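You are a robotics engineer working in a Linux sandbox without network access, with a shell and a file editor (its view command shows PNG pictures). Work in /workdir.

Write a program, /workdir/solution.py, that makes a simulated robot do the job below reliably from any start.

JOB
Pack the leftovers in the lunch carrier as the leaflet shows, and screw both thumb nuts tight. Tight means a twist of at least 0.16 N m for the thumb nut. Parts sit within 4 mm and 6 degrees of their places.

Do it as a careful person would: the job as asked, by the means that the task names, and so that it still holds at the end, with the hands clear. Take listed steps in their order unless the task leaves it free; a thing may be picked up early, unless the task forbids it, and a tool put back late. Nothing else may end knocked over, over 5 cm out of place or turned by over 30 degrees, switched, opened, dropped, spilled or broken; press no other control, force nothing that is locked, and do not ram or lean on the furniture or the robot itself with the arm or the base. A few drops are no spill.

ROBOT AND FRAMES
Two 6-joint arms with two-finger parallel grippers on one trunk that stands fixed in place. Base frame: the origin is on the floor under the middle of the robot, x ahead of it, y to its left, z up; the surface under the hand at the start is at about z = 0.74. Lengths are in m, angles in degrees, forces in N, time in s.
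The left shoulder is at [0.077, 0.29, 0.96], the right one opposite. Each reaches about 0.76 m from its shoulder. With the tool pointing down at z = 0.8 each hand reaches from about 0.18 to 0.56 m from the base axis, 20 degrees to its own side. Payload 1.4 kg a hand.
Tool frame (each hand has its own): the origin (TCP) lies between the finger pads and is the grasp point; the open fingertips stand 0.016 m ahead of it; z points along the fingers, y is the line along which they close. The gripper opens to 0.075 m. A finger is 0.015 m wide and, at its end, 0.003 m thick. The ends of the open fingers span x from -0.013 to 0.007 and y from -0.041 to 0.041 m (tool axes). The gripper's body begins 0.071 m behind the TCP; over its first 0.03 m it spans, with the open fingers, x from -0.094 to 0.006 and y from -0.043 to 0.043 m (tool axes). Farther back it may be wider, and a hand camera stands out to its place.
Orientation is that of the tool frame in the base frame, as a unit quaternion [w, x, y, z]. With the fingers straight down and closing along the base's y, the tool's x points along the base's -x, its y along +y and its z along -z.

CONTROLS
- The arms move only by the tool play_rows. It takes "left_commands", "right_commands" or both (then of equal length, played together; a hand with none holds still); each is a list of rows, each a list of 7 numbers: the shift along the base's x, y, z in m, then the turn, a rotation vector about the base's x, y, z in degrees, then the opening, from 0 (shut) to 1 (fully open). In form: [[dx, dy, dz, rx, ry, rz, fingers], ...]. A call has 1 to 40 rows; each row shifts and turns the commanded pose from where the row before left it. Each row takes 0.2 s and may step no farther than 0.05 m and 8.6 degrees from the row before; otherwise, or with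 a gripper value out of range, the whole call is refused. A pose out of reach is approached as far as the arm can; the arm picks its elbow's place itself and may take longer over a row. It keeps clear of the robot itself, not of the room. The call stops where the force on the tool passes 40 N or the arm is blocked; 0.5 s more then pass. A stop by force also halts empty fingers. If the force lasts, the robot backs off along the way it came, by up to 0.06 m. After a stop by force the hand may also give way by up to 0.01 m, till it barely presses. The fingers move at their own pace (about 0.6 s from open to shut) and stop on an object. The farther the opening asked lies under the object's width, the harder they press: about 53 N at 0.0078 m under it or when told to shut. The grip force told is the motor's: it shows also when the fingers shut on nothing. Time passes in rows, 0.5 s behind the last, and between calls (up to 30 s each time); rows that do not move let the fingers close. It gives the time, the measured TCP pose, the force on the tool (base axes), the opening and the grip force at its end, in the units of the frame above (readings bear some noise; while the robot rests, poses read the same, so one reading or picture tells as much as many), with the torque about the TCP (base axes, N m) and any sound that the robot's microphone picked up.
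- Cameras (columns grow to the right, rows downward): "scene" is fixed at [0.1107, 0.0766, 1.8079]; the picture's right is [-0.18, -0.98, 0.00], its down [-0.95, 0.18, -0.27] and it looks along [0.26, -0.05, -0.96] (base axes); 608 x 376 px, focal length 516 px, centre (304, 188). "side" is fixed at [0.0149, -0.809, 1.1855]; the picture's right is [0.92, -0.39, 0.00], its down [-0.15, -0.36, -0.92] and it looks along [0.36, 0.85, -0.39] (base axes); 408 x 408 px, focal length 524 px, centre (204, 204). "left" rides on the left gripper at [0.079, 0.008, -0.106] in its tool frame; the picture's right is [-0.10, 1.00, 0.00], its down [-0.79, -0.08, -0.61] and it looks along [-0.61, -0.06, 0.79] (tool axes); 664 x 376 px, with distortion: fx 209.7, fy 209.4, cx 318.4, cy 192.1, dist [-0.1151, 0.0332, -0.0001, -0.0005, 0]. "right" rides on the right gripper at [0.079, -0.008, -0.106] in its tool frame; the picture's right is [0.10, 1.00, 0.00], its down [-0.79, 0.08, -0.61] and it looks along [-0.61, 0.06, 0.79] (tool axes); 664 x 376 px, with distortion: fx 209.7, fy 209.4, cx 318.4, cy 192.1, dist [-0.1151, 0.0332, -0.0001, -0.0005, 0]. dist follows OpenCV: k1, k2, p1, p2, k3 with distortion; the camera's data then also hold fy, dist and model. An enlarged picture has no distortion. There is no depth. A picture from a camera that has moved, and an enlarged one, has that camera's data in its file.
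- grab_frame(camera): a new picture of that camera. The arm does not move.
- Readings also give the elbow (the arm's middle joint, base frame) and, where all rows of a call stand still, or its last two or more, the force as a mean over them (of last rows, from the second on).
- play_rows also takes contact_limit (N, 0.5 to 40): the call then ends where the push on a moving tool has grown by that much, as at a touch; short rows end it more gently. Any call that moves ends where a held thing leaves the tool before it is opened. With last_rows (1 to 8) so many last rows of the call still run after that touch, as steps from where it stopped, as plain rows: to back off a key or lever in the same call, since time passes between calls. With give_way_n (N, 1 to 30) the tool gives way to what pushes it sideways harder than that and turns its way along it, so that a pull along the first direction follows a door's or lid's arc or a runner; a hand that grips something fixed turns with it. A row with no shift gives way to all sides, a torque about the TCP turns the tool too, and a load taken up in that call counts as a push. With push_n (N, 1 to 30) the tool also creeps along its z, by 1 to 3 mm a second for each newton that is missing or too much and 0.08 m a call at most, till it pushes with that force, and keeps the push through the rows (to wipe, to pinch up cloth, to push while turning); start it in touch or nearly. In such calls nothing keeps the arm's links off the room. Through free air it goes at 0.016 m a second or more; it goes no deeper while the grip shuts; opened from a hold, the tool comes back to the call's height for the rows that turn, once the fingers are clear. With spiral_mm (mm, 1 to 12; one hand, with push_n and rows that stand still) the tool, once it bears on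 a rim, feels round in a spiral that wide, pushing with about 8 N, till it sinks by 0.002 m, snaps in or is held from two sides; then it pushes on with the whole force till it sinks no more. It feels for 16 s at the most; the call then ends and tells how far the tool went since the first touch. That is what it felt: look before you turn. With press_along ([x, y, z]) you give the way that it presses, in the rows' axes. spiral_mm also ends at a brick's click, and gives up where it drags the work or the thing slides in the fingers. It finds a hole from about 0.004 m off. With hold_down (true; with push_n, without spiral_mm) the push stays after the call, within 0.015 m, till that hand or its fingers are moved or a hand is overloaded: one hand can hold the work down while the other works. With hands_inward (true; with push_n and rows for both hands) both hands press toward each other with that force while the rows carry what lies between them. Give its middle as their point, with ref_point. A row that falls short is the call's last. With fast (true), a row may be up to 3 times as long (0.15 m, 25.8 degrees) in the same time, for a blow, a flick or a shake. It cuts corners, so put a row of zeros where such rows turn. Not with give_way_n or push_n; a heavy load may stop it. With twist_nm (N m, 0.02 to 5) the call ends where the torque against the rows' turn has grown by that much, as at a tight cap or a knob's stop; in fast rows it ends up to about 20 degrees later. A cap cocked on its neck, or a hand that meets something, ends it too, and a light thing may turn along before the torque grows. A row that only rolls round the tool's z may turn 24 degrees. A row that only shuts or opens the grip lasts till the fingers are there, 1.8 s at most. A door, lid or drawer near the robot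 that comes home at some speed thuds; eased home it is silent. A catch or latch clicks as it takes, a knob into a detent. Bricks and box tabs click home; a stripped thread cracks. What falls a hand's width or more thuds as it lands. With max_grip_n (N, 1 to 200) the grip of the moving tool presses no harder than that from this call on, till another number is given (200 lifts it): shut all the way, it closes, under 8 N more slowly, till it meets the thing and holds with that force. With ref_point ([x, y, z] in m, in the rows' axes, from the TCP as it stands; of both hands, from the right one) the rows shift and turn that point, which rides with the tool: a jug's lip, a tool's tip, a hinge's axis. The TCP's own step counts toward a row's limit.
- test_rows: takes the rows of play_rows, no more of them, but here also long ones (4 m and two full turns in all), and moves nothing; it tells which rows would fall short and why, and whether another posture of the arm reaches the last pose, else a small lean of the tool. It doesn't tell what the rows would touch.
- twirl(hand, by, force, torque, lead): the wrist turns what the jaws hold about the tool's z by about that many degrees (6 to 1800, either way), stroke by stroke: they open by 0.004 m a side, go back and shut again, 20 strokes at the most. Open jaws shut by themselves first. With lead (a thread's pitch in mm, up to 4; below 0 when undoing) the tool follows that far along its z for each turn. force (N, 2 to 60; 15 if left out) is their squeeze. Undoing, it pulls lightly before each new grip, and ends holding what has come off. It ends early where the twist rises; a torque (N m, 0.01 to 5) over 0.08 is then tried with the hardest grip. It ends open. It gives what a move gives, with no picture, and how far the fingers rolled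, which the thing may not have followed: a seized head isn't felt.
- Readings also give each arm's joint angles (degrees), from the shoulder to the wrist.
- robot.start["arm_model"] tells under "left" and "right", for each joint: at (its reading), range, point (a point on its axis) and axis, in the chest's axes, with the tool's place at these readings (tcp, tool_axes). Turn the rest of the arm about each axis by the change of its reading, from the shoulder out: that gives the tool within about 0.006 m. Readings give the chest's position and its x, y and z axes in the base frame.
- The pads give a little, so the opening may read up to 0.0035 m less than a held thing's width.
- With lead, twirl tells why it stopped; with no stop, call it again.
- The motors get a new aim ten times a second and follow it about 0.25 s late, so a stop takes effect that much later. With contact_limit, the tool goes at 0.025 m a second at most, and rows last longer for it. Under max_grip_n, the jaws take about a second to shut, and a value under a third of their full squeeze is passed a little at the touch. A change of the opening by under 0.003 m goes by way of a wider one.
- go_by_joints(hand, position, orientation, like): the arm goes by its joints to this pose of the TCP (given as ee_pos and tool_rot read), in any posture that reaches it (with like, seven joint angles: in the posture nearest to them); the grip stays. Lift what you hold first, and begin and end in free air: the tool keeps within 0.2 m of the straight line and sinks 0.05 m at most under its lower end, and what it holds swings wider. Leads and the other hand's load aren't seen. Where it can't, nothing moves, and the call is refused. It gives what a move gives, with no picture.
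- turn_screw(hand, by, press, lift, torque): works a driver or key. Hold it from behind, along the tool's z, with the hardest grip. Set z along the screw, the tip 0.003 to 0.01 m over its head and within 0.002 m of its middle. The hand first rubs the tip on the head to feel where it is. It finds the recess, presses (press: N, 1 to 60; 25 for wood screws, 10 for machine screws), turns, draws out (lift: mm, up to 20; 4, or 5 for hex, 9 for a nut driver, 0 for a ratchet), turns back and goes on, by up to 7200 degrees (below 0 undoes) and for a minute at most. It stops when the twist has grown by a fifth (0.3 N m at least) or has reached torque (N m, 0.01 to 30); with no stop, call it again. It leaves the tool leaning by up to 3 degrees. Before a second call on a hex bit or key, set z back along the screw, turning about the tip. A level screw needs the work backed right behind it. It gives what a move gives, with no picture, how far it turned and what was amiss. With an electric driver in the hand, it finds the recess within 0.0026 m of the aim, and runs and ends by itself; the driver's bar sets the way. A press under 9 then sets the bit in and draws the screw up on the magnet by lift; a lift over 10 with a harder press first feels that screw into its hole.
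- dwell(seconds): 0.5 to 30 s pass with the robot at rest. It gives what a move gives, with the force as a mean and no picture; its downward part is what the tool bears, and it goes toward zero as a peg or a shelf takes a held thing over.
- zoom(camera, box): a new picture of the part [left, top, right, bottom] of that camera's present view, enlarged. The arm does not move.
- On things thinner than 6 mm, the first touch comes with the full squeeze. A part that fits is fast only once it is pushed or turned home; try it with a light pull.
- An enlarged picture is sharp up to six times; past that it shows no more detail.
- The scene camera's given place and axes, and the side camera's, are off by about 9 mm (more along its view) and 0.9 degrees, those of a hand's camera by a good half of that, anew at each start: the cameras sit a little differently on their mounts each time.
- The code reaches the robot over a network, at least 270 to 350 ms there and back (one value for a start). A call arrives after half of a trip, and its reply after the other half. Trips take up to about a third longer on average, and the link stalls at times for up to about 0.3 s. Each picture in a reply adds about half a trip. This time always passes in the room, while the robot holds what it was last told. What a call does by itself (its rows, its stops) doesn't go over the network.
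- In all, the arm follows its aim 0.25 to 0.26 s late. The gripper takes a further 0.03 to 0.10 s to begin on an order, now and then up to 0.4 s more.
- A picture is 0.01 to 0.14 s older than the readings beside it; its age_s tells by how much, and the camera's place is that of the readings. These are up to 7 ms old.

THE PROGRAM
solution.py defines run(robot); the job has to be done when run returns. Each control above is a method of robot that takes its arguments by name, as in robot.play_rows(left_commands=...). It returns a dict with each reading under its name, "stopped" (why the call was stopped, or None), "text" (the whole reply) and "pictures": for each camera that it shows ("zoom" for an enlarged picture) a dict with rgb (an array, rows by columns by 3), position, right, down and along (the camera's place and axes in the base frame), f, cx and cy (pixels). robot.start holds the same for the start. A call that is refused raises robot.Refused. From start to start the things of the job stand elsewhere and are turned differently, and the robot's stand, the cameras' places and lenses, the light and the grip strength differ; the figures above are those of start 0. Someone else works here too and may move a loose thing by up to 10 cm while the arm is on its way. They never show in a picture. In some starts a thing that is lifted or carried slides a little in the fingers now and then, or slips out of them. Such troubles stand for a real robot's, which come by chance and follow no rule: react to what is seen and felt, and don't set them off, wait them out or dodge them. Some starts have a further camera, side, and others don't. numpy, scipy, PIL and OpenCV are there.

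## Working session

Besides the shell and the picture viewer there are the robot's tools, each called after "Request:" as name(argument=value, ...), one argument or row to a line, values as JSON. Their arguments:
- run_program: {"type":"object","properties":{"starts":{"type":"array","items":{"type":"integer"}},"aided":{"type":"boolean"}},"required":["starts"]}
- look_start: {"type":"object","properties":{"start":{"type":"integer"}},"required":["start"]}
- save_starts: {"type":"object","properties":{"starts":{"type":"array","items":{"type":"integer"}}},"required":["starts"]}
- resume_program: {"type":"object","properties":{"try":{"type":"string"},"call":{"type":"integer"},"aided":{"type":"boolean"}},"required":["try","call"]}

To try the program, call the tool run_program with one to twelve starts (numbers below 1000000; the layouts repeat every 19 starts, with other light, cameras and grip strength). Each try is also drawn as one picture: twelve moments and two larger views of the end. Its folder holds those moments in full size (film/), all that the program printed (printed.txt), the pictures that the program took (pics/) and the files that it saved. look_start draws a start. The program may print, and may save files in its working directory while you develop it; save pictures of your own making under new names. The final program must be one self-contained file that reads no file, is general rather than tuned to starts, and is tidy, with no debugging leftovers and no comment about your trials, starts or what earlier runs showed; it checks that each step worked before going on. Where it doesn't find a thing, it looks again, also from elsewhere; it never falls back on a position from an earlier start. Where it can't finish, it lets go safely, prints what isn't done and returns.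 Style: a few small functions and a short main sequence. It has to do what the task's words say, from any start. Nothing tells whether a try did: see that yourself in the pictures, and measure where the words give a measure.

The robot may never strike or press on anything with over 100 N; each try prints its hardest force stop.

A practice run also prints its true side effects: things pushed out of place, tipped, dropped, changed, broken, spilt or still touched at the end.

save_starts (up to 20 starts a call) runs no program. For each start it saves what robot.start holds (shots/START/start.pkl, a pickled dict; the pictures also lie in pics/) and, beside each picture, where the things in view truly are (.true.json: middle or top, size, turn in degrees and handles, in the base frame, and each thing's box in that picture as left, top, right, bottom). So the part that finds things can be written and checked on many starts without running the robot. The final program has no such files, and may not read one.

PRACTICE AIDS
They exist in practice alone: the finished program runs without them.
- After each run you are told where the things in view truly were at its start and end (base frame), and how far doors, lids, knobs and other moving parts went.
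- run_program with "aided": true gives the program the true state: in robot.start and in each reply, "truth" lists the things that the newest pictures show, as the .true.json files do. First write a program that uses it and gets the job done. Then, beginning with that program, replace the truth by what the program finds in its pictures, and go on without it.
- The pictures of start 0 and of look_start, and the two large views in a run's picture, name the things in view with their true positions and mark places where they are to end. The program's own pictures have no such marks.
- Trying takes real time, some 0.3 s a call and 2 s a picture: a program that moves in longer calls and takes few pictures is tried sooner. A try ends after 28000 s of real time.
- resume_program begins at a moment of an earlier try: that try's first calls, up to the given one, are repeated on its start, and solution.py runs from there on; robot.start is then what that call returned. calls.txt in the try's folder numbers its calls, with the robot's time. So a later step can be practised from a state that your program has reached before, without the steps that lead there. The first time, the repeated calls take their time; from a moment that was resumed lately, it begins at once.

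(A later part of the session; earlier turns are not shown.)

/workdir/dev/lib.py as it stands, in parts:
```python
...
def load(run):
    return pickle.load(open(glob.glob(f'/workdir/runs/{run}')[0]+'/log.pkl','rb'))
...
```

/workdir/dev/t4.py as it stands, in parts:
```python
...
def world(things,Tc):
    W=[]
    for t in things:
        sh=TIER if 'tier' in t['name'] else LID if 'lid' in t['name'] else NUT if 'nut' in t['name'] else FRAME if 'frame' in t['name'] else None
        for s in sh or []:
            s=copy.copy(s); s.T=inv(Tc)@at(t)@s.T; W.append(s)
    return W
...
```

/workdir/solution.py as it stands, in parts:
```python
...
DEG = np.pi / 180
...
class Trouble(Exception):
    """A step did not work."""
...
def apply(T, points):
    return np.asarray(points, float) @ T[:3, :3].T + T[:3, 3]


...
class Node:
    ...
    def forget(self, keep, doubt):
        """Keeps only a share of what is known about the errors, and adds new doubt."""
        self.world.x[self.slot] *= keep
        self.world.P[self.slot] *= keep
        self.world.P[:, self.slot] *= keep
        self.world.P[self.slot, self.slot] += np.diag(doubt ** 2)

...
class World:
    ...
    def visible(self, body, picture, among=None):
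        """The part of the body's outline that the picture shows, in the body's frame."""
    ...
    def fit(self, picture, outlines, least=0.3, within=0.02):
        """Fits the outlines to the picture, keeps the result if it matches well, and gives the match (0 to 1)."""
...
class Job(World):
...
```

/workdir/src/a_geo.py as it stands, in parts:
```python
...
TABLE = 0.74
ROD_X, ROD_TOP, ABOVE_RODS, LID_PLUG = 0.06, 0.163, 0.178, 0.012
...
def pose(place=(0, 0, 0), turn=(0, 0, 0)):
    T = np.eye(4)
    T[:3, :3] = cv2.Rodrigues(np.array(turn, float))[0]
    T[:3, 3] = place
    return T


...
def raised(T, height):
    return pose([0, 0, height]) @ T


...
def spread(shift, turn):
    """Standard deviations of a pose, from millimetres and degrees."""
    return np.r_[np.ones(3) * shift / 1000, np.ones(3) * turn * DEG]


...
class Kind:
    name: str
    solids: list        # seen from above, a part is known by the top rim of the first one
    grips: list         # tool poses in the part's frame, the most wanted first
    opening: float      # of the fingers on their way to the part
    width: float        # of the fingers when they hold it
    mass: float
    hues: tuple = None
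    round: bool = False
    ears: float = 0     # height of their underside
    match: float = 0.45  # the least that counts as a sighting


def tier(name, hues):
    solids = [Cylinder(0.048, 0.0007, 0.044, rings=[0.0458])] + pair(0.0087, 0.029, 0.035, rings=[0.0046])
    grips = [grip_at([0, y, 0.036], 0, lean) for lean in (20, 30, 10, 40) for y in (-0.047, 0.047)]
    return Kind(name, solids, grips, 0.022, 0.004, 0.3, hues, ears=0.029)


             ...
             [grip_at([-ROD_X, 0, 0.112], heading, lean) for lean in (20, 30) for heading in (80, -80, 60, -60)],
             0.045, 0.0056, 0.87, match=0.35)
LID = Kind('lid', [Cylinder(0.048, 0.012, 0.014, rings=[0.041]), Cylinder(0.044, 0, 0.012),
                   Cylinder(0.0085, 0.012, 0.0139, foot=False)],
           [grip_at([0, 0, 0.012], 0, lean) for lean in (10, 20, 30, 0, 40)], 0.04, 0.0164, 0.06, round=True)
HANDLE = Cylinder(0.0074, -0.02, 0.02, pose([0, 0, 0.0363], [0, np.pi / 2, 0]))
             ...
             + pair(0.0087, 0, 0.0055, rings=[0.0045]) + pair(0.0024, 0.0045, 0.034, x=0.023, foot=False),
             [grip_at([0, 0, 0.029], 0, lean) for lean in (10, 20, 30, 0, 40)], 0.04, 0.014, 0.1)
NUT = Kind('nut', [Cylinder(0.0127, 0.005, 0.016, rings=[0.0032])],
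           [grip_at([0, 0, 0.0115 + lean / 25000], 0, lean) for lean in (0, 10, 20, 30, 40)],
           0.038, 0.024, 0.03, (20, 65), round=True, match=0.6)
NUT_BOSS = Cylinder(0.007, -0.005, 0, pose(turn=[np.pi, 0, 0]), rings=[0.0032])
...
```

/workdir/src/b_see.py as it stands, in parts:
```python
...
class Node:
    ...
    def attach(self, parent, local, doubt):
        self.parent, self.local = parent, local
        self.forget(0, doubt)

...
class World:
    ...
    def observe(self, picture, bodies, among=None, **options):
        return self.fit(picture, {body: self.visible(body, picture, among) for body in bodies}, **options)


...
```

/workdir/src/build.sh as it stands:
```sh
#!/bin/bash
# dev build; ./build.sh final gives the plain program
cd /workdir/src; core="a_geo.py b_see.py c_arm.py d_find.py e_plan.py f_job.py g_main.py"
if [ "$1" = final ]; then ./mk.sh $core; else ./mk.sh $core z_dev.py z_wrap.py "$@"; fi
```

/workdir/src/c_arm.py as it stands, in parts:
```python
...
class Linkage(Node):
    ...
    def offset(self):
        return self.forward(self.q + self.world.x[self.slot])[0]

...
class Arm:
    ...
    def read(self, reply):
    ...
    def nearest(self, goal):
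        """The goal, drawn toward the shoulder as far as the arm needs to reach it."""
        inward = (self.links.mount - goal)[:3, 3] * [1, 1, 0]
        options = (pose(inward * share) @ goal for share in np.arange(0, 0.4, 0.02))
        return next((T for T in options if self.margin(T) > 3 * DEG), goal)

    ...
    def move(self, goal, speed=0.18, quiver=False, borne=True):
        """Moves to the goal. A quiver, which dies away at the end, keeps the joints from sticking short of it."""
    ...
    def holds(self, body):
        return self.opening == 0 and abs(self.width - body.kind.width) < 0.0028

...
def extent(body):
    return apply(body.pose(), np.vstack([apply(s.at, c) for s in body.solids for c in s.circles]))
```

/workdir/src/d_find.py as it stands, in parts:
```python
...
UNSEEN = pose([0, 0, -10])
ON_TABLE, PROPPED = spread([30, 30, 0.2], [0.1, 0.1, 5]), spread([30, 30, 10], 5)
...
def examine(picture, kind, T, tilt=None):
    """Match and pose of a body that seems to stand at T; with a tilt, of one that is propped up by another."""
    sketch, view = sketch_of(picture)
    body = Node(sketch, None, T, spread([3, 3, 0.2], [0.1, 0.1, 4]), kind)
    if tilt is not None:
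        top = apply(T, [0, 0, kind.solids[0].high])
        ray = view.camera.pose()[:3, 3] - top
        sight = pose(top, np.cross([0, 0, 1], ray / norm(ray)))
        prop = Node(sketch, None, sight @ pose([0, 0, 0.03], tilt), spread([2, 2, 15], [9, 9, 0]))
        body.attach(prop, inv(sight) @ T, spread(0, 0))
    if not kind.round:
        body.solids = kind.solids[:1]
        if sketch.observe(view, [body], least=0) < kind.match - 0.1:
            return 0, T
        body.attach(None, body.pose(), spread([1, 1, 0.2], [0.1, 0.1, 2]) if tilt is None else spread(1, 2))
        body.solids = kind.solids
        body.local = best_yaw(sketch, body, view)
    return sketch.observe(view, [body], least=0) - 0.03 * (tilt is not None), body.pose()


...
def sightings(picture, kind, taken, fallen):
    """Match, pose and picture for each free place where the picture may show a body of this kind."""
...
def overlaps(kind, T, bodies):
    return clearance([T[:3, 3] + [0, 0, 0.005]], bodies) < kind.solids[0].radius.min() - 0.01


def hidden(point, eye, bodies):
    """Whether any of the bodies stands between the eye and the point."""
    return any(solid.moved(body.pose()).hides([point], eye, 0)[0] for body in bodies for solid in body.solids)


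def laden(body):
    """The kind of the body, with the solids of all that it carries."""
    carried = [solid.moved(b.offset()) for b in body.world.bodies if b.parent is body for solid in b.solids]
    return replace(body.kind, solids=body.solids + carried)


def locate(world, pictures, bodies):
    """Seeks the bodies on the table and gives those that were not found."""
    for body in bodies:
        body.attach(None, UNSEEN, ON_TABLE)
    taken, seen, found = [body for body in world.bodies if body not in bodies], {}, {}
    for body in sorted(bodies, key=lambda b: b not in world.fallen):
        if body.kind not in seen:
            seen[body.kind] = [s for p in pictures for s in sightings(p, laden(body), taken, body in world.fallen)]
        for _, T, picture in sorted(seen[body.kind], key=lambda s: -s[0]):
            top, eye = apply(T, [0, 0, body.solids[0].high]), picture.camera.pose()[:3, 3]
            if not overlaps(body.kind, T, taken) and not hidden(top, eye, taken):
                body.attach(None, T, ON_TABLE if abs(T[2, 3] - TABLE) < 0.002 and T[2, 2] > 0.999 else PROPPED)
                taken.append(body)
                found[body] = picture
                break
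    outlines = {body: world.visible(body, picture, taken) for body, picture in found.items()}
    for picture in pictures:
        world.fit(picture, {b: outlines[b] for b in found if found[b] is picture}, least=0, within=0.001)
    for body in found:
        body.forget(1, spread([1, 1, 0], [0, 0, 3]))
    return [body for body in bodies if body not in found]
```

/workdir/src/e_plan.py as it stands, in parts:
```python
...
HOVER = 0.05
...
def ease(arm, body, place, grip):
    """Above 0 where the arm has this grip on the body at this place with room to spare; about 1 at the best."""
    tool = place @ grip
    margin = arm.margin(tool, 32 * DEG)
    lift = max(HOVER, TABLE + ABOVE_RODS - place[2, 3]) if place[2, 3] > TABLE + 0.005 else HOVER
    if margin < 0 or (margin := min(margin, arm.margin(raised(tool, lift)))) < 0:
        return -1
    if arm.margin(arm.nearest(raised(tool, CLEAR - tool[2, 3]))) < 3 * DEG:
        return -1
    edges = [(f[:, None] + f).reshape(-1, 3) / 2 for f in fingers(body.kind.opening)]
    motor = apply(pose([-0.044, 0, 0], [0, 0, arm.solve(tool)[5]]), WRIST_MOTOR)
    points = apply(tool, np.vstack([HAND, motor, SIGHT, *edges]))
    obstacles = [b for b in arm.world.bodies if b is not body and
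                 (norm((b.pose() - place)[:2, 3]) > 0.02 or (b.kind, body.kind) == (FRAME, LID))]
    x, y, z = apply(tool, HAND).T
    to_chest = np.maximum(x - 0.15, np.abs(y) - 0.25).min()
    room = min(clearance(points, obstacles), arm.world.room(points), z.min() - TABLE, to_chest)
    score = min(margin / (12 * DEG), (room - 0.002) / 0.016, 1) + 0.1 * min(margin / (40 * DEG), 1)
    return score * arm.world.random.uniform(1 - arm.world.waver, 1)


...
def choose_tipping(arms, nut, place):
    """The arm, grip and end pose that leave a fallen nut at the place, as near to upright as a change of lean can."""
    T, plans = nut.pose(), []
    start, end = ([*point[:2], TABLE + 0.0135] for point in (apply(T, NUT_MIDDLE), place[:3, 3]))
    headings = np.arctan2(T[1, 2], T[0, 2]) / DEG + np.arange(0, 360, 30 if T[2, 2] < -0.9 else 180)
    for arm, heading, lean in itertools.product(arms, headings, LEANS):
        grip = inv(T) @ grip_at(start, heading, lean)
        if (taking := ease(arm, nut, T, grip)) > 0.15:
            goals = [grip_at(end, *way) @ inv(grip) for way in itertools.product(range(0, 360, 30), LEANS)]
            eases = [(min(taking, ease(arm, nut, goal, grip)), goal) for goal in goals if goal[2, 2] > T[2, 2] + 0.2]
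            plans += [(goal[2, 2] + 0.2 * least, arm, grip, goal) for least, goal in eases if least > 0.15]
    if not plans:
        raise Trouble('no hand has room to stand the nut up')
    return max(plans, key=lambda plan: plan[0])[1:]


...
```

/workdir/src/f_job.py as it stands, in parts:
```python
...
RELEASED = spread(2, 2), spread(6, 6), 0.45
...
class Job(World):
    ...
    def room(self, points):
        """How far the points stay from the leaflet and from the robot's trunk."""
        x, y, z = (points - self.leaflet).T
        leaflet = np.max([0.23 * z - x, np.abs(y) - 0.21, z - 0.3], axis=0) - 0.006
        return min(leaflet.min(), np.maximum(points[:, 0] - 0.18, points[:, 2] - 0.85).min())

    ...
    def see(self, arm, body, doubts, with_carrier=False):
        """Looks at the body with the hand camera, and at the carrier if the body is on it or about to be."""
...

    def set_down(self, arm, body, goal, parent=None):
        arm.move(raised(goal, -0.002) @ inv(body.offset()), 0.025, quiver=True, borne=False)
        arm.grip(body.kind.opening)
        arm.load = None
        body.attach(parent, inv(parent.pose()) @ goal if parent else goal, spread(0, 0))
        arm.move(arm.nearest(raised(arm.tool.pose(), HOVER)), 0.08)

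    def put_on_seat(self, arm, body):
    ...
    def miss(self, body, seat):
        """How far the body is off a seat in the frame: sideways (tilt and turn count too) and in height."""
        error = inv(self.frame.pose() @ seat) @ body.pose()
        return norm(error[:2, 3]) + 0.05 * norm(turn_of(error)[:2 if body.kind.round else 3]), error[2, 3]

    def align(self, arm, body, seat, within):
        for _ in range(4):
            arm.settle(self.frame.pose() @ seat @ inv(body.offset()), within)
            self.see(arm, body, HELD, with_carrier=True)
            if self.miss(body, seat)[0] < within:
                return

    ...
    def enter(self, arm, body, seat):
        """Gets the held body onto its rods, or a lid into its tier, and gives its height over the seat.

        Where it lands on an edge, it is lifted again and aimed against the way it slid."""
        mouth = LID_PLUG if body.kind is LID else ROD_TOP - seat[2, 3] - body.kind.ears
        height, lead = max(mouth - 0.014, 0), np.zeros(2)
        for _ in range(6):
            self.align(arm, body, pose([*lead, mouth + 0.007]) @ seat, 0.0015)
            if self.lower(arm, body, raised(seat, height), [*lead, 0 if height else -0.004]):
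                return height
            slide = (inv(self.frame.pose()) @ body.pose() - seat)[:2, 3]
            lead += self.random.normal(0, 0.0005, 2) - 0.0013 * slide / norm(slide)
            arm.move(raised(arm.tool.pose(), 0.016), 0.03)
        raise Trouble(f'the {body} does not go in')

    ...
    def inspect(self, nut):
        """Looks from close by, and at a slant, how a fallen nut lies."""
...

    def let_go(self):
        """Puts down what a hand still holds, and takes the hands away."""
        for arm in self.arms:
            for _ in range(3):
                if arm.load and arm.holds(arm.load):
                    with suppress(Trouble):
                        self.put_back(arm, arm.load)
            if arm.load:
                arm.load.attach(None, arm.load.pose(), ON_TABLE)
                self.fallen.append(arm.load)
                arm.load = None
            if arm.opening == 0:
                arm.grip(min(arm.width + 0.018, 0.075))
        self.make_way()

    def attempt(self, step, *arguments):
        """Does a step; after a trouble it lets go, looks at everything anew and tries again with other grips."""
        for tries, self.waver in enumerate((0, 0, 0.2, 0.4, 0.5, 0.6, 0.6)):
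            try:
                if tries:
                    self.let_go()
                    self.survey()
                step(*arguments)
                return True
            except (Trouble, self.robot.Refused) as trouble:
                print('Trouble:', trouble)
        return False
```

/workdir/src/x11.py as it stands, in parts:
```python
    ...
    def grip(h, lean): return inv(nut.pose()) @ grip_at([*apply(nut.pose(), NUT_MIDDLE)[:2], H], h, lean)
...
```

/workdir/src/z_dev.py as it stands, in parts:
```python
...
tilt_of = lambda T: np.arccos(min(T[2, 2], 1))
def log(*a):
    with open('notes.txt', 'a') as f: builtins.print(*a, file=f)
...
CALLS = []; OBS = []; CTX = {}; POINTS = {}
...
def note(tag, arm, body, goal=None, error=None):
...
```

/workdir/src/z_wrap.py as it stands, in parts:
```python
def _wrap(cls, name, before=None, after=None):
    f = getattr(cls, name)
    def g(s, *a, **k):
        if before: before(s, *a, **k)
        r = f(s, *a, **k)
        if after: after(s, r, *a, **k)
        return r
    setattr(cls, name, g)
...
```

```bash
cd /workdir/src; mkdir -p old6; cp a_geo.py b_see.py c_arm.py d_find.py e_plan.py f_job.py g_main.py old6/; python - <<'E'
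def sub(f,a,b):
    s=open(f).read(); assert s.count(a)==1,(f,a,s.count(a)); open(f,'w').write(s.replace(a,b))
# widths
sub('a_geo.py',"    width: float        # of the fingers when they hold it\n","    widths: list        # of the fingers when they hold it\n")
sub('a_geo.py',"0.022, 0.004, 0.3","0.022, [0.004], 0.3")
sub('a_geo.py',"0.045, 0.0056, 0.87","0.045, [0.0056], 0.87")
sub('a_geo.py',"0.04, 0.0164, 0.06","0.04, [0.0164], 0.06")
sub('a_geo.py',"0.04, 0.014, 0.1)","0.04, [0.014], 0.1)")
sub('a_geo.py',"0.038, 0.024, 0.03","0.038, [0.024, 0.0155], 0.03")
sub('c_arm.py',"return self.opening == 0 and abs(self.width - body.kind.width) < 0.0028","return self.opening == 0 and any(abs(self.width - width) < 0.0028 for width in body.kind.widths)")
# propped bodies touch the table
sub('d_find.py',"""    return sketch.observe(view, [body], least=0) - 0.03 * (tilt is not None), body.pose()
""","""    match = sketch.observe(view, [body], least=0)
    if tilt is None:
        return match, body.pose()
    onto_table = ray / ray[2] * (TABLE - extent(body)[:, 2].min())
    return match - 0.03, pose(onto_table) @ body.pose()
""")
sub('d_find.py',"""    for body in bodies:
        body.attach(None, UNSEEN, ON_TABLE)
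    taken,""","""    resting = [body.pose() for body in bodies if body not in world.fallen]
    for body in bodies:
        body.attach(None, UNSEEN, ON_TABLE)
    taken,""")
sub('d_find.py',"""            if not overlaps(body.kind, T, taken) and not hidden(top, eye, taken):
""","""            if body in world.fallen and any(norm((T - R)[:2, 3]) < 0.7 * body.solids[0].radius[0] for R in resting):
                continue
            if not overlaps(body.kind, T, taken) and not hidden(top, eye, taken) and world.room(top[None]) > -0.01:
""")
sub('e_plan.py',"""    lift = max(HOVER, TABLE + ABOVE_RODS - place[2, 3]) if place[2, 3] > TABLE + 0.005 else HOVER
""","""    in_frame = place[2, 3] > TABLE + 0.005 and norm((place - arm.world.frame.pose())[:2, 3]) < ROD_X + 0.004
    lift = max(HOVER, TABLE + ABOVE_RODS - place[2, 3]) if in_frame else HOVER
""")
sub('e_plan.py',"30 if T[2, 2] < -0.9 else 180)","30 if T[2, 2] < -0.9 else 90)")
sub('e_plan.py',"if goal[2, 2] > T[2, 2] + 0.2]","if goal[2, 2] > T[2, 2] - 0.05]")
sub('f_job.py',"""    def set_down(self, arm, body, goal, parent=None):
        arm.move(raised(goal, -0.002) @ inv(body.offset()), 0.025, quiver=True, borne=False)
        arm.grip(body.kind.opening)
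        arm.load = None
        body.attach(parent, inv(parent.pose()) @ goal if parent else goal, spread(0, 0))
        arm.move(arm.nearest(raised(arm.tool.pose(), HOVER)), 0.08)
""","""    def release(self, arm, body, goal, parent):
        arm.grip(body.kind.opening)
        arm.load = None
        body.attach(parent, inv(parent.pose()) @ goal if parent else goal, spread(0, 0))
        arm.move(arm.nearest(raised(arm.tool.pose(), HOVER)), 0.08)

    def set_down(self, arm, body, goal, parent=None):
        arm.move(raised(goal, -0.002) @ inv(body.offset()), 0.025, quiver=True, borne=False)
        self.release(arm, body, goal, parent)
""")
sub('f_job.py',"""        for _ in range(4):
            self.inspect(nut)""","""        for _ in range(6):
            self.inspect(nut)""")
sub('f_job.py',"""    def let_go(self):
""","""    def trace(self, arm, body):
        \"\"\"Looks on its seat for a body that left the fingers right over it; any other counts as fallen.\"\"\"
        if body in self.seats and self.miss(body, self.seats[body])[0] < 0.015:
            with suppress(Trouble):
                self.release(arm, body, self.frame.pose() @ self.seats[body], self.frame)
                return self.see(arm, body, RELEASED)
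        arm.load = None
        body.attach(None, body.pose(), ON_TABLE)
        self.fallen.append(body)

    def let_go(self):
""")
sub('f_job.py',"""                arm.load.attach(None, arm.load.pose(), ON_TABLE)
                self.fallen.append(arm.load)
                arm.load = None
""","""                self.trace(arm, arm.load)
""")
sub('f_job.py',"enumerate((0, 0, 0.2, 0.4, 0.5, 0.6, 0.6))","enumerate((0, 0, 0.2, 0.4, 0.5, 0.6) * 2)")
E
grep -n "kind.width" *.py; ./build.sh final; awk 'length>120' ../solution.py; cd ../dev; time python t70.py; cat ../src/x10.py; cat ../src/x11.py | head -30; grep -h "at grip" ../runs/02*/notes.txt | awk '{for(i=1;i<=NF;i++) if($i=="est" && $(i+3)>6) print}' | head
```

```text
c_arm.py:201:        return self.opening == 0 and any(abs(self.width - width) < 0.0028 for width in body.kind.widths)
calib 0.7136846571349723
calib 0.7295349098716519
calib 0.7556060446964004
True
0 0.68 [ 0.519 -0.139  0.745] 4 False
1 0.67 [ 0.519 -0.139  0.74 ] 0 False
[]
red tier [0.481 0.015 0.749]
yellow tier [0.482 0.015 0.795]
green tier [0.481 0.015 0.84 ]
cover [ 0.519 -0.139  0.743]
lid [0.481 0.015 0.781]
lid [0.481 0.015 0.827]
frame [0.481 0.015 0.74 ]
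nut [ 0.38  -0.032  0.74 ]
nut [0.359 0.054 0.74 ]
calib 0.7801655298483139
calib 0.7876656845315917
calib 0.8033175367353579
True
0 0.55 [ 0.525 -0.19   0.74 ] 0 False
0 0.76 [ 0.406 -0.378  0.74 ] 0 False
0 0.57 [ 0.607 -0.114  0.769] 42 False
1 0.76 [0.531 0.181 0.756] 21 False
1 0.58 [ 0.525 -0.19   0.74 ] 0 False
1 0.82 [ 0.406 -0.378  0.74 ] 0 False
1 0.71 [0.398 0.158 0.751] 14 False
2 0.78 [0.54  0.181 0.74 ] 0 False
2 0.72 [0.401 0.163 0.74 ] 0 False
[]
red tier [0.507 0.018 0.75 ]
yellow tier [0.529 0.183 0.74 ]
green tier [0.39  0.162 0.74 ]
cover [ 0.528 -0.193  0.74 ]
lid [ 0.605 -0.112  0.771]
lid [ 0.406 -0.378  0.74 ]
frame [0.507 0.018 0.74 ]
nut [0.406 0.01  0.74 ]
nut [0.359 0.023 0.74 ]

INSPECT = []
_rests = nut_poses
def nut_poses(picture, place):
    fits = list(_rests(picture, place))
    call = len(CALLS) - 1
    t = [t for t in CALLS[-1][2].get('truth', []) if t['name'] == 'thumb nut']
    t = min(t, key=lambda t: norm(place[:3, 3] - t['centre'])) if t else {}
    OBS.append(dict(call=-1, inspect=call, cam=picture.camera.pose(), place=place, clear=np.packbits(picture.clear), truth=t))
    best = sorted(fits, key=lambda f: -f[0])
    log(call, 'inspect true tilt', t.get('tilt'), t.get('centre'), '|', ' '.join('%.0f:%d/%d' % (m, tilt_of(T) / DEG, np.arctan2(T[1, 2], T[0, 2]) / DEG) for m, T in best[:7]))
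    return fits

def drop(job, nut, spot, height, lean):
    arm, grip, turn = choose(ways_to_take(job.arms, nut), nut, pose([*spot, TABLE]), 1)
    job.pick(arm, nut, grip)
    goal = pose([*spot, TABLE]) @ turn
    job.carry(arm, nut, goal)
    tool = raised(goal, height) @ inv(nut.offset())
    if lean: tool = grip_at([*spot, TABLE + height], job.random.uniform(-70, 70), lean)
    arm.move(tool, 0.1)
    arm.grip(0.04)
    job.robot.dwell(seconds=2)
    job.let_go()
    job.survey()
    log('DROPPED', height, lean, [(t['centre'], t['tilt']) for c in CALLS[-12:] for t in c[2].get('truth', []) if t['name'] == 'thumb nut'][-4:])

_put = Job.put_on_table
def put_and_survey(s, arm, body, goal):
    _put(s, arm, body, goal)
    if abs(goal[2, 2]) < 0.5:
        s.survey(); n = len(CALLS) - 1
        tr = [t for c in CALLS[-12:] for t in c[2].get('truth', []) if t['name'] == 'thumb nut']
        log(n, 'SURVEY', [(np.round(apply(b.pose(), NUT_MIDDLE), 3).tolist(), round(tilt_of(b.pose()) / DEG)) for b in s.bodies[7:]], {(tuple(t['centre']), t['tilt']) for t in tr})
        a, b = s.bodies[7:]
        if norm((a.pose() - goal)[:2, 3]) < norm((b.pose() - goal)[:2, 3]) and body is b or norm((a.pose() - goal)[:2, 3]) > norm((b.pose() - goal)[:2, 3]) and body is a:
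            Ta, Tb = a.pose(), b.pose(); a.attach(None, Tb, ON_TABLE); b.attach(None, Ta, ON_TABLE)
Job.put_on_table = put_and_survey

def _run(robot):
    run, call, cases = EXPERIMENT
    job = resumed(robot, run, call)
    for side, height, lean in cases:
        nuts = [b for b in job.bodies if b.kind is NUT and b.pose()[2, 3] > 0]
        nut = max(nuts, key=lambda b: side * b.pose()[1, 3])
        try:
            drop(job, nut, (0.46, side * 0.25), height, lean)
        except Trouble as e:
            log('drop trouble', e); job.let_go(); job.survey()
        def step():
            nuts = [b for b in job.bodies if b.kind is NUT and b.pose()[2, 3] > 0]
            job.stand_up(max(nuts, key=lambda b: side * b.pose()[1, 3]))
        log('RESULT', job.attempt(step))

def lay(job, nut, spot, azimuth):
    H = TABLE + 0.0135
    def best(options):
        return max(((min(ease(a, nut, nut.pose(), g), ease(a, nut, G, g)), a, g, G) for a, g, G in options), key=lambda p: p[0])[1:]
    def grip(h, lean): return inv(nut.pose()) @ grip_at([*apply(nut.pose(), NUT_MIDDLE)[:2], H], h, lean)
    job.inspect(nut)
    if nut.pose()[2, 2] > 0.9:
        arm, g, G = best((a, grip(h, 45), grip_at([.41, np.sign(spot[1]) * .26, H], k, -32) @ inv(grip(h, 45))) for a in job.arms for h in (-30, 0, 30) for k in range(0, 360, 30))
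        job.pick(arm, nut, g); _put(job, arm, nut, G); job.inspect(nut)
    T = nut.pose(); az = np.arctan2(T[1, 2], T[0, 2]) / DEG
    arm, g, G = best((a, grip(az + t, l), grip_at([*spot, H], azimuth + t, l) @ inv(grip(az + t, l))) for a in job.arms for t in (0, 180) for l in (0, 10, 20))
    if min(ease(arm, nut, T, g), ease(arm, nut, G, g)) < 0.1: raise Trouble('cannot lay')
    job.pick(arm, nut, g); _put(job, arm, nut, G)
    log('LAID', azimuth)

def _run(robot):
    run, call, cases = EXPERIMENT
    job = resumed(robot, run, call)
    def nut_at(side): return max([b for b in job.bodies if b.kind is NUT and b.pose()[2, 3] > 0], key=lambda b: side * b.pose()[1, 3])
    for i, (spot, azimuth) in enumerate(cases):
        side = np.sign(spot[1]); nut = nut_at(side)
        try: lay(job, nut, spot, azimuth)
        except Trouble as e: log('lay trouble', e); job.let_go()
        job.fallen.append(nut); job.survey()
        if i < len(cases) - 2: log('RESULT', job.attempt(lambda: job.stand_up(nut_at(side))))
    for x in (-ROD_X, ROD_X): log('RESULT', job.attempt(job.pack, NUT, pose([x, 0, THREAD_START])))
    job.let_go()
real	0m48.378s
user	0m50.111s
sys	0m0.776s
```

```bash
cd /workdir/src; python - <<'E'
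s=open('d_find.py').read()
a=s.index('def locate(')
s=s[:a]+'''def likeliest(body, sightings, last, taken):
    """Pose and picture of the best sighting, rather near the body's last place, where there is room for it."""
    size, top, world = body.solids[0].radius[0], [0, 0, body.solids[0].high], body.world
    claimed = [place for other, place in last.items() if body in world.fallen and other not in world.fallen]
    for _, T, picture in sorted(sightings, key=lambda s: min(norm((s[1] - last[body])[:3, 3]), 0.2) / 2 - s[0]):
        free = all(norm((T - place)[:2, 3]) > 0.7 * size for place in claimed) and not overlaps(body.kind, T, taken)
        if free and world.room(apply(T, [top])) > -0.01 and not hidden(apply(T, top), picture.camera.pose()[:3, 3], taken):
            return T, picture
    return None


def locate(world, pictures, bodies):
    """Seeks the bodies on the table and gives those that were not found."""
    last = {body: body.pose() for body in bodies}
    for body in bodies:
        body.attach(None, UNSEEN, ON_TABLE)
    taken, seen, found = [body for body in world.bodies if body not in bodies], {}, {}
    for body in sorted(bodies, key=lambda b: b not in world.fallen):
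        if body.kind not in seen:
            seen[body.kind] = [s for p in pictures for s in sightings(p, laden(body), taken, body in world.fallen)]
        if best := likeliest(body, seen[body.kind], last, taken):
            T, found[body] = best
            body.attach(None, T, ON_TABLE if abs(T[2, 3] - TABLE) < 0.002 and T[2, 2] > 0.999 else PROPPED)
            taken.append(body)
    outlines = {body: world.visible(body, picture, taken) for body, picture in found.items()}
    for picture in pictures:
        world.fit(picture, {b: outlines[b] for b in found if found[b] is picture}, least=0, within=0.001)
    for body in found:
        body.forget(1, spread([1, 1, 0], [0, 0, 3]))
    return [body for body in bodies if body not in found]


'''
s=s.replace('''def likeliest(body, sightings, last, taken):
    """Pose and picture of the best sighting, rather near the body's last place, where there is room for it."""
    size, top, world = body.solids[0].radius[0], [0, 0, body.solids[0].high], body.world
    claimed = [place for other, place in last.items() if body in world.fallen and other not in world.fallen]
    for _, T, picture in sorted(sightings, key=lambda s: min(norm((s[1] - last[body])[:3, 3]), 0.2) / 2 - s[0]):
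        free = all(norm((T - place)[:2, 3]) > 0.7 * size for place in claimed) and not overlaps(body.kind, T, taken)
        if free and world.room(apply(T, [top])) > -0.01 and not hidden(apply(T, top), picture.camera.pose()[:3, 3], taken):
            return T, picture
''','''def likeliest(body, seen, last, taken):
    """Pose and picture of the best sighting, rather near the body's last place, where there is room for it."""
    rim, fallen = body.solids[0], body.world.fallen
    claimed = [place for other, place in last.items() if body in fallen and other not in fallen]
    for _, T, picture in sorted(seen, key=lambda s: min(norm((s[1] - last[body])[:3, 3]), 0.2) / 2 - s[0]):
        top, eye = apply(T, [0, 0, rim.high]), picture.camera.pose()[:3, 3]
        free = all(norm((T - place)[:2, 3]) > 0.7 * rim.radius[0] for place in claimed)
        if free and body.world.room(top[None]) > -0.01 and not (overlaps(body.kind, T, taken) or hidden(top, eye, taken)):
            return T, picture
''').replace('''        free = all(norm((T - place)[:2, 3]) > 0.7 * rim.radius[0] for place in claimed)
        if free and body.world.room(top[None]) > -0.01 and not (overlaps(body.kind, T, taken) or hidden(top, eye, taken)):
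''','''        if overlaps(body.kind, T, taken) or hidden(top, eye, taken) or body.world.room(top[None]) < -0.01:
            continue
        if all(norm((T - place)[:2, 3]) > 0.7 * rim.radius[0] for place in claimed):
''')
open('d_find.py','w').write(s)
E
tail -c 300 old6/d_find.py | cat -A | tail -5; ./build.sh final; awk 'length>120' ../solution.py
cat > x12.py <<'E'

# dev: practice drops, to exercise the recovery
PLAN = {}
def drop_now(arm, why):
    log(len(CALLS) - 1, 'DROP', why, arm.load)
    arm.grip(min(arm.width + 0.008, 0.075)); arm.robot.dwell(seconds=1); arm.grip(0)
    raise Trouble('practice drop ' + why)
def due(job, body, where):
    if 'rng' not in PLAN: PLAN['rng'] = np.random.default_rng(int(job.robot.start['left_ee_pos'][0] * 1e4 + job.robot.start['right_ee_pos'][0] * 1e7))
    if body not in PLAN: PLAN[body] = PLAN['rng'].choice(['lift', 'mouth', 'down', 'none'], p=[.35, .35, .15, .15] if body.kind.round else [.3, .1, .25, .35])
    if PLAN[body] == where: PLAN[body] = 'none'; return True
_carry = Job.carry
def carry(s, arm, body, goal):
    if arm.tool.pose()[2, 3] < 0.85 and due(s, body, 'lift'):
        if body.kind.round: arm.move(raised(arm.tool.pose(), 0.02), 0.1)
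        drop_now(arm, 'lift')
    _carry(s, arm, body, goal)
Job.carry = carry
_lower = Job.lower
def lower(s, arm, body, seat, *a):
    if due(s, body, 'mouth'): drop_now(arm, 'mouth')
    ok = _lower(s, arm, body, seat, *a)
    if ok and s.miss(body, s.seats[body])[1] < 0.05 and due(s, body, 'down'): drop_now(arm, 'down')
    return ok
Job.lower = lower
_wrap(Job, 'trace', after=lambda s, r, arm, body: note('traced ' + ('seat' if body.parent else 'fallen'), arm, body))
_wrap(Job, 'survey', after=lambda s, r: log('survey', [(str(b), np.round(b.pose()[:3, 3], 3).tolist(), round(tilt_of(b.pose()) / DEG)) for b in s.fallen if not b.parent]))
Job.screw = lambda s, *a: None
E
./build.sh x12.py
```

```text
    for picture in pictures:$
        world.fit(picture, {b: outlines[b] for b in found if found[b] is picture}, least=0, within=0.001)$
    for body in found:$
        body.forget(1, spread([1, 1, 0], [0, 0, 3]))$
    return [body for body in bodies if body not in found]$
```

```bash
cd /workdir/src; python - <<'E'
s=open('d_find.py').read().rstrip('\n')+'\n'; open('d_find.py','w').write(s)
E
./build.sh x12.py; grep -n -B4 "^# Planning" ../solution.py
```

```text
797-        body.forget(1, spread([1, 1, 0], [0, 0, 3]))
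798-    return [body for body in bodies if body not in found]
799-
800-
801:# Planning: which arm takes a body, by which grip, and where on the table there is room.
```

Request:
run_program(
  starts=[226,234,235,240,241,242],
  aided=true,
)

```text
start 226: the program ran to its end; ended at 1367 s after 477 calls; force stops 0; side effects: none; picture: runs/038_start226/film.png
truly, at the start (base frame, m): carrier frame middle [0.514, 0.04, 0.821], turned -90.0 degrees; fried rice tier middle [0.506, 0.386, 0.762], turned -170.0 degrees; chicken tier middle [0.532, 0.234, 0.762], turned -93.0 degrees; broccoli tier middle [0.39, 0.201, 0.762], turned -92.0 degrees; inner lid middle [0.4, -0.134, 0.747], turned -15.0 degrees; inner lid middle [0.548, -0.284, 0.747], turned -77.0 degrees; carrier cover middle [0.527, -0.141, 0.762], turned -91.0 degrees; thumb nut middle [0.374, 0.023, 0.748], turned 166.0 degrees; thumb nut middle [0.361, -0.226, 0.748], turned -37.0 degrees; carrier leaflet middle [0.658, 0.04, 0.888], turned -90.0 degrees
truly, at the end (base frame, m): carrier frame middle [0.476, 0.01, 0.821], turned -93.0 degrees; fried rice tier middle [0.476, 0.011, 0.772], turned 87.0 degrees; chicken tier middle [0.476, 0.01, 0.817], turned -93.0 degrees; broccoli tier middle [0.477, 0.01, 0.863], turned -93.0 degrees; inner lid middle [0.477, 0.011, 0.788], turned 12.0 degrees; inner lid middle [0.476, 0.01, 0.834], turned -65.0 degrees; carrier cover middle [0.476, 0.011, 0.906], turned -93.0 degrees; thumb nut middle [0.473, -0.049, 0.903], turned -107.0 degrees; thumb nut middle [0.478, 0.07, 0.903], turned -100.0 degrees; window log middle [0.384, -0.71, 0.754], turned -92.0 degrees; short log middle [0.454, -0.58, 0.754], turned -3.0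 degrees; door log middle [0.444, -0.71, 0.754], turned -87.0 degrees
95 Trouble: practice drop lift
150 Trouble: practice drop down
215 Trouble: practice drop lift
265 Trouble: practice drop lift
279 Trouble: the green tier slipped
385 Trouble: practice drop down
406 Trouble: the nut slipped
430 Trouble: practice drop lift
477 Done.

start 234: the program ran to its end; ended at 1067 s after 371 calls; force stops 0; side effects: none; picture: runs/038_start234/film.png
truly, at the start (base frame, m): carrier frame middle [0.514, -0.01, 0.821], turned -90.0 degrees; fried rice tier middle [0.566, 0.338, 0.762], turned 12.0 degrees; chicken tier middle [0.529, 0.182, 0.762], turned -96.0 degrees; broccoli tier middle [0.396, 0.161, 0.762], turned -98.0 degrees; inner lid middle [0.391, -0.198, 0.747], turned -103.0 degrees; inner lid middle [0.406, -0.378, 0.747], turned 88.0 degrees; carrier cover middle [0.528, -0.193, 0.762], turned -86.0 degrees; thumb nut middle [0.359, 0.023, 0.748], turned -106.0 degrees; thumb nut middle [0.406, 0.01, 0.748], turned 103.0 degrees; carrier leaflet middle [0.658, -0.01, 0.888], turned -90.0 degrees
truly, at the end (base frame, m): carrier frame middle [0.505, 0.009, 0.821], turned -92.0 degrees; fried rice tier middle [0.506, 0.01, 0.772], turned -92.0 degrees; chicken tier middle [0.506, 0.009, 0.817], turned -92.0 degrees; broccoli tier middle [0.506, 0.01, 0.863], turned -92.0 degrees; inner lid middle [0.506, 0.011, 0.788], turned -47.0 degrees; inner lid middle [0.506, 0.01, 0.834], turned 144.0 degrees; carrier cover middle [0.506, 0.009, 0.906], turned -92.0 degrees; thumb nut middle [0.507, 0.069, 0.903], turned -169.0 degrees; thumb nut middle [0.503, -0.051, 0.903], turned 69.0 degrees; short log middle [0.454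, -0.63, 0.754], turned -3.0 degrees; window log middle [0.384, -0.76, 0.754], turned -92.0 degrees; door log middle [0.444, -0.76, 0.754], turned -87.0 degrees
51 Trouble: practice drop lift
108 Trouble: practice drop mouth
129 Trouble: practice drop lift
200 Trouble: practice drop down
222 Trouble: practice drop lift
279 Trouble: practice drop mouth
301 Trouble: practice drop lift
364 Trouble: practice drop mouth
371 Done.

start 235: the program ran to its end; ended at 1263 s after 438 calls; force stops 0; side effects: none; picture: runs/038_start235/film.png
truly, at the start (base frame, m): carrier frame middle [0.493, 0.05, 0.821], turned -90.0 degrees; fried rice tier middle [0.471, 0.408, 0.762], turned 163.0 degrees; chicken tier middle [0.53, 0.244, 0.762], turned -91.0 degrees; broccoli tier middle [0.379, 0.226, 0.762], turned -168.0 degrees; inner lid middle [0.381, -0.164, 0.747], turned 140.0 degrees; inner lid middle [0.395, -0.336, 0.747], turned -128.0 degrees; carrier cover middle [0.521, -0.139, 0.762], turned -85.0 degrees; thumb nut middle [0.359, 0.054, 0.748], turned -28.0 degrees; thumb nut middle [0.38, -0.032, 0.748], turned 34.0 degrees; carrier leaflet middle [0.658, 0.04, 0.888], turned -90.0 degrees
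truly, at the end (base frame, m): carrier frame middle [0.477, 0.012, 0.821], turned -94.0 degrees; fried rice tier middle [0.478, 0.012, 0.772], turned 86.0 degrees; chicken tier middle [0.476, 0.012, 0.817], turned -94.0 degrees; broccoli tier middle [0.476, 0.013, 0.863], turned 86.0 degrees; inner lid middle [0.477, 0.013, 0.788], turned -178.0 degrees; inner lid middle [0.476, 0.011, 0.834], turned -87.0 degrees; carrier cover middle [0.478, 0.013, 0.906], turned -94.0 degrees; thumb nut middle [0.481, 0.072, 0.903], turned -92.0 degrees; thumb nut middle [0.473, -0.047, 0.903], turned 4.0 degrees; window log middle [0.384, -0.71, 0.754], turned -92.0 degrees; short log middle [0.454, -0.58, 0.754], turned -3.0 degrees; door log middle [0.444, -0.71, 0.754], turned -87.0 degrees
30 Trouble: the left arm was stopped: stopped in row 10 (left hand): the held thing left the tool; the commanded pose is now the measured one
59 Trouble: the red tier is not where it was
130 Trouble: practice drop lift
196 Trouble: practice drop mouth
224 Trouble: practice drop mouth
281 Trouble: practice drop lift
297 Trouble: the right arm was stopped: stopped in row 6 (right hand): the held thing left the tool; the commanded pose is now the measured one
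340 Trouble: practice drop lift
403 Trouble: practice drop lift
438 Done.

start 240: the program ran to its end; ended at 1019 s after 357 calls; force stops 0; side effects: none; picture: runs/038_start240/film.png
truly, at the start (base frame, m): carrier frame middle [0.464, 0.09, 0.821], turned -90.0 degrees; fried rice tier middle [0.478, 0.448, 0.762], turned 72.0 degrees; chicken tier middle [0.482, 0.265, 0.762], turned -88.0 degrees; broccoli tier middle [0.351, 0.277, 0.762], turned -98.0 degrees; inner lid middle [0.344, -0.087, 0.747], turned -88.0 degrees; inner lid middle [0.372, -0.285, 0.747], turned 105.0 degrees; carrier cover middle [0.472, -0.071, 0.762], turned -90.0 degrees; thumb nut middle [0.302, 0.166, 0.748], turned -65.0 degrees; thumb nut middle [0.604, -0.183, 0.748], turned 156.0 degrees; carrier leaflet middle [0.61, 0.086, 0.888], turned -90.0 degrees
truly, at the end (base frame, m): carrier frame middle [0.391, 0.045, 0.821], turned -94.0 degrees; fried rice tier middle [0.39, 0.045, 0.772], turned -95.0 degrees; chicken tier middle [0.391, 0.046, 0.817], turned -94.0 degrees; broccoli tier middle [0.391, 0.046, 0.863], turned -95.0 degrees; inner lid middle [0.391, 0.046, 0.788], turned -76.0 degrees; inner lid middle [0.391, 0.045, 0.834], turned 161.0 degrees; carrier cover middle [0.391, 0.045, 0.906], turned -95.0 degrees; thumb nut middle [0.386, -0.015, 0.903], turned -44.0 degrees; thumb nut middle [0.396, 0.105, 0.903], turned 93.0 degrees; window log middle [0.334, -0.66, 0.754], turned -92.0 degrees; short log middle [0.404, -0.53, 0.754], turned -3.0 degrees; door log middle [0.394, -0.66, 0.754], turned -87.0 degrees; window log middle [0.459, -0.66, 0.754], turned -88.0 degrees
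60 Trouble: practice drop mouth
81 Trouble: practice drop lift
124 Trouble: the yellow tier slipped
142 Trouble: practice drop lift
198 Trouble: practice drop mouth
216 Trouble: the left arm was stopped: stopped in row 7 (left hand): the held thing left the tool; the commanded pose is now the measured one
243 Trouble: practice drop down
288 Trouble: practice drop lift
350 Trouble: practice drop mouth
357 Done.

start 241: the program ran to its end; ended at 1569 s after 569 calls; force stops 0; side effects: none; picture: runs/038_start241/film.png
truly, at the start (base frame, m): carrier frame middle [0.474, 0.007, 0.821], turned -94.0 degrees; fried rice tier middle [0.56, 0.343, 0.762], turned 75.0 degrees; chicken tier middle [0.49, 0.175, 0.762], turned 90.0 degrees; broccoli tier middle [0.337, 0.193, 0.762], turned -105.0 degrees; inner lid middle [0.331, -0.209, 0.747], turned 107.0 degrees; inner lid middle [0.396, -0.355, 0.747], turned -153.0 degrees; carrier cover middle [0.462, -0.182, 0.762], turned -84.0 degrees; thumb nut middle [0.328, 0.072, 0.748], turned 132.0 degrees; thumb nut middle [0.315, -0.015, 0.748], turned 101.0 degrees; carrier leaflet middle [0.608, -0.01, 0.888], turned -90.0 degrees
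truly, at the end (base frame, m): carrier frame middle [0.488, 0.004, 0.821], turned -106.0 degrees; fried rice tier middle [0.489, 0.004, 0.772], turned -106.0 degrees; chicken tier middle [0.489, 0.004, 0.817], turned 74.0 degrees; broccoli tier middle [0.488, 0.003, 0.863], turned -106.0 degrees; inner lid middle [0.49, 0.003, 0.788], turned 150.0 degrees; inner lid middle [0.489, 0.003, 0.834], turned -95.0 degrees; carrier cover middle [0.489, 0.003, 0.906], turned -106.0 degrees; thumb nut middle [0.505, 0.061, 0.903], turned 142.0 degrees; thumb nut middle [0.472, -0.054, 0.903], turned 36.0 degrees; short log middle [0.404, -0.63, 0.754], turned -3.0 degrees; window log middle [0.334, -0.76, 0.754], turned -92.0 degrees; door log middle [0.394, -0.76, 0.754], turned -87.0 degrees; window log middle [0.459, -0.76, 0.754], turned -88.0 degrees
71 Trouble: practice drop down
130 Trouble: practice drop lift
190 Trouble: practice drop mouth
262 Trouble: the yellow tier sticks on the rods
317 Trouble: practice drop lift
391 Trouble: practice drop down
435 Trouble: practice drop down
512 Trouble: practice drop down
534 Trouble: practice drop lift
569 Done.

start 242: the program ran to its end; ended at 920 s after 333 calls; force stops 0; side effects: none; picture: runs/038_start242/film.png
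truly, at the start (base frame, m): carrier frame middle [0.464, -0.01, 0.821], turned -90.0 degrees; fried rice tier middle [0.414, 0.397, 0.762], turned -20.0 degrees; chicken tier middle [0.482, 0.173, 0.762], turned -93.0 degrees; broccoli tier middle [0.341, 0.164, 0.762], turned -94.0 degrees; inner lid middle [0.339, -0.158, 0.747], turned -89.0 degrees; inner lid middle [0.363, -0.28, 0.747], turned -91.0 degrees; carrier cover middle [0.479, -0.187, 0.762], turned -89.0 degrees; thumb nut middle [0.349, -0.013, 0.748], turned 38.0 degrees; thumb nut middle [0.426, 0.281, 0.748], turned 5.0 degrees; carrier leaflet middle [0.608, -0.01, 0.888], turned -90.0 degrees
truly, at the end (base frame, m): carrier frame middle [0.464, -0.01, 0.821], turned -90.0 degrees; fried rice tier middle [0.464, -0.01, 0.772], turned -90.0 degrees; chicken tier middle [0.465, -0.01, 0.817], turned -90.0 degrees; broccoli tier middle [0.463, -0.011, 0.863], turned -90.0 degrees; inner lid middle [0.464, -0.01, 0.788], turned -60.0 degrees; inner lid middle [0.464, -0.009, 0.834], turned -32.0 degrees; carrier cover middle [0.464, -0.011, 0.906], turned -90.0 degrees; thumb nut middle [0.464, -0.07, 0.903], turned 22.0 degrees; thumb nut middle [0.464, 0.05, 0.903], turned -53.0 degrees; short log middle [0.404, -0.63, 0.754], turned -3.0 degrees; window log middle [0.334, -0.76, 0.754], turned -92.0 degrees; door log middle [0.394, -0.76, 0.754], turned -87.0 degrees; window log middle [0.459, -0.76, 0.754], turned -88.0 degrees
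33 Trouble: practice drop lift
103 Trouble: practice drop mouth
123 Trouble: practice drop lift
174 Trouble: practice drop lift
229 Trouble: practice drop down
298 Trouble: practice drop lift
333 Done.
```

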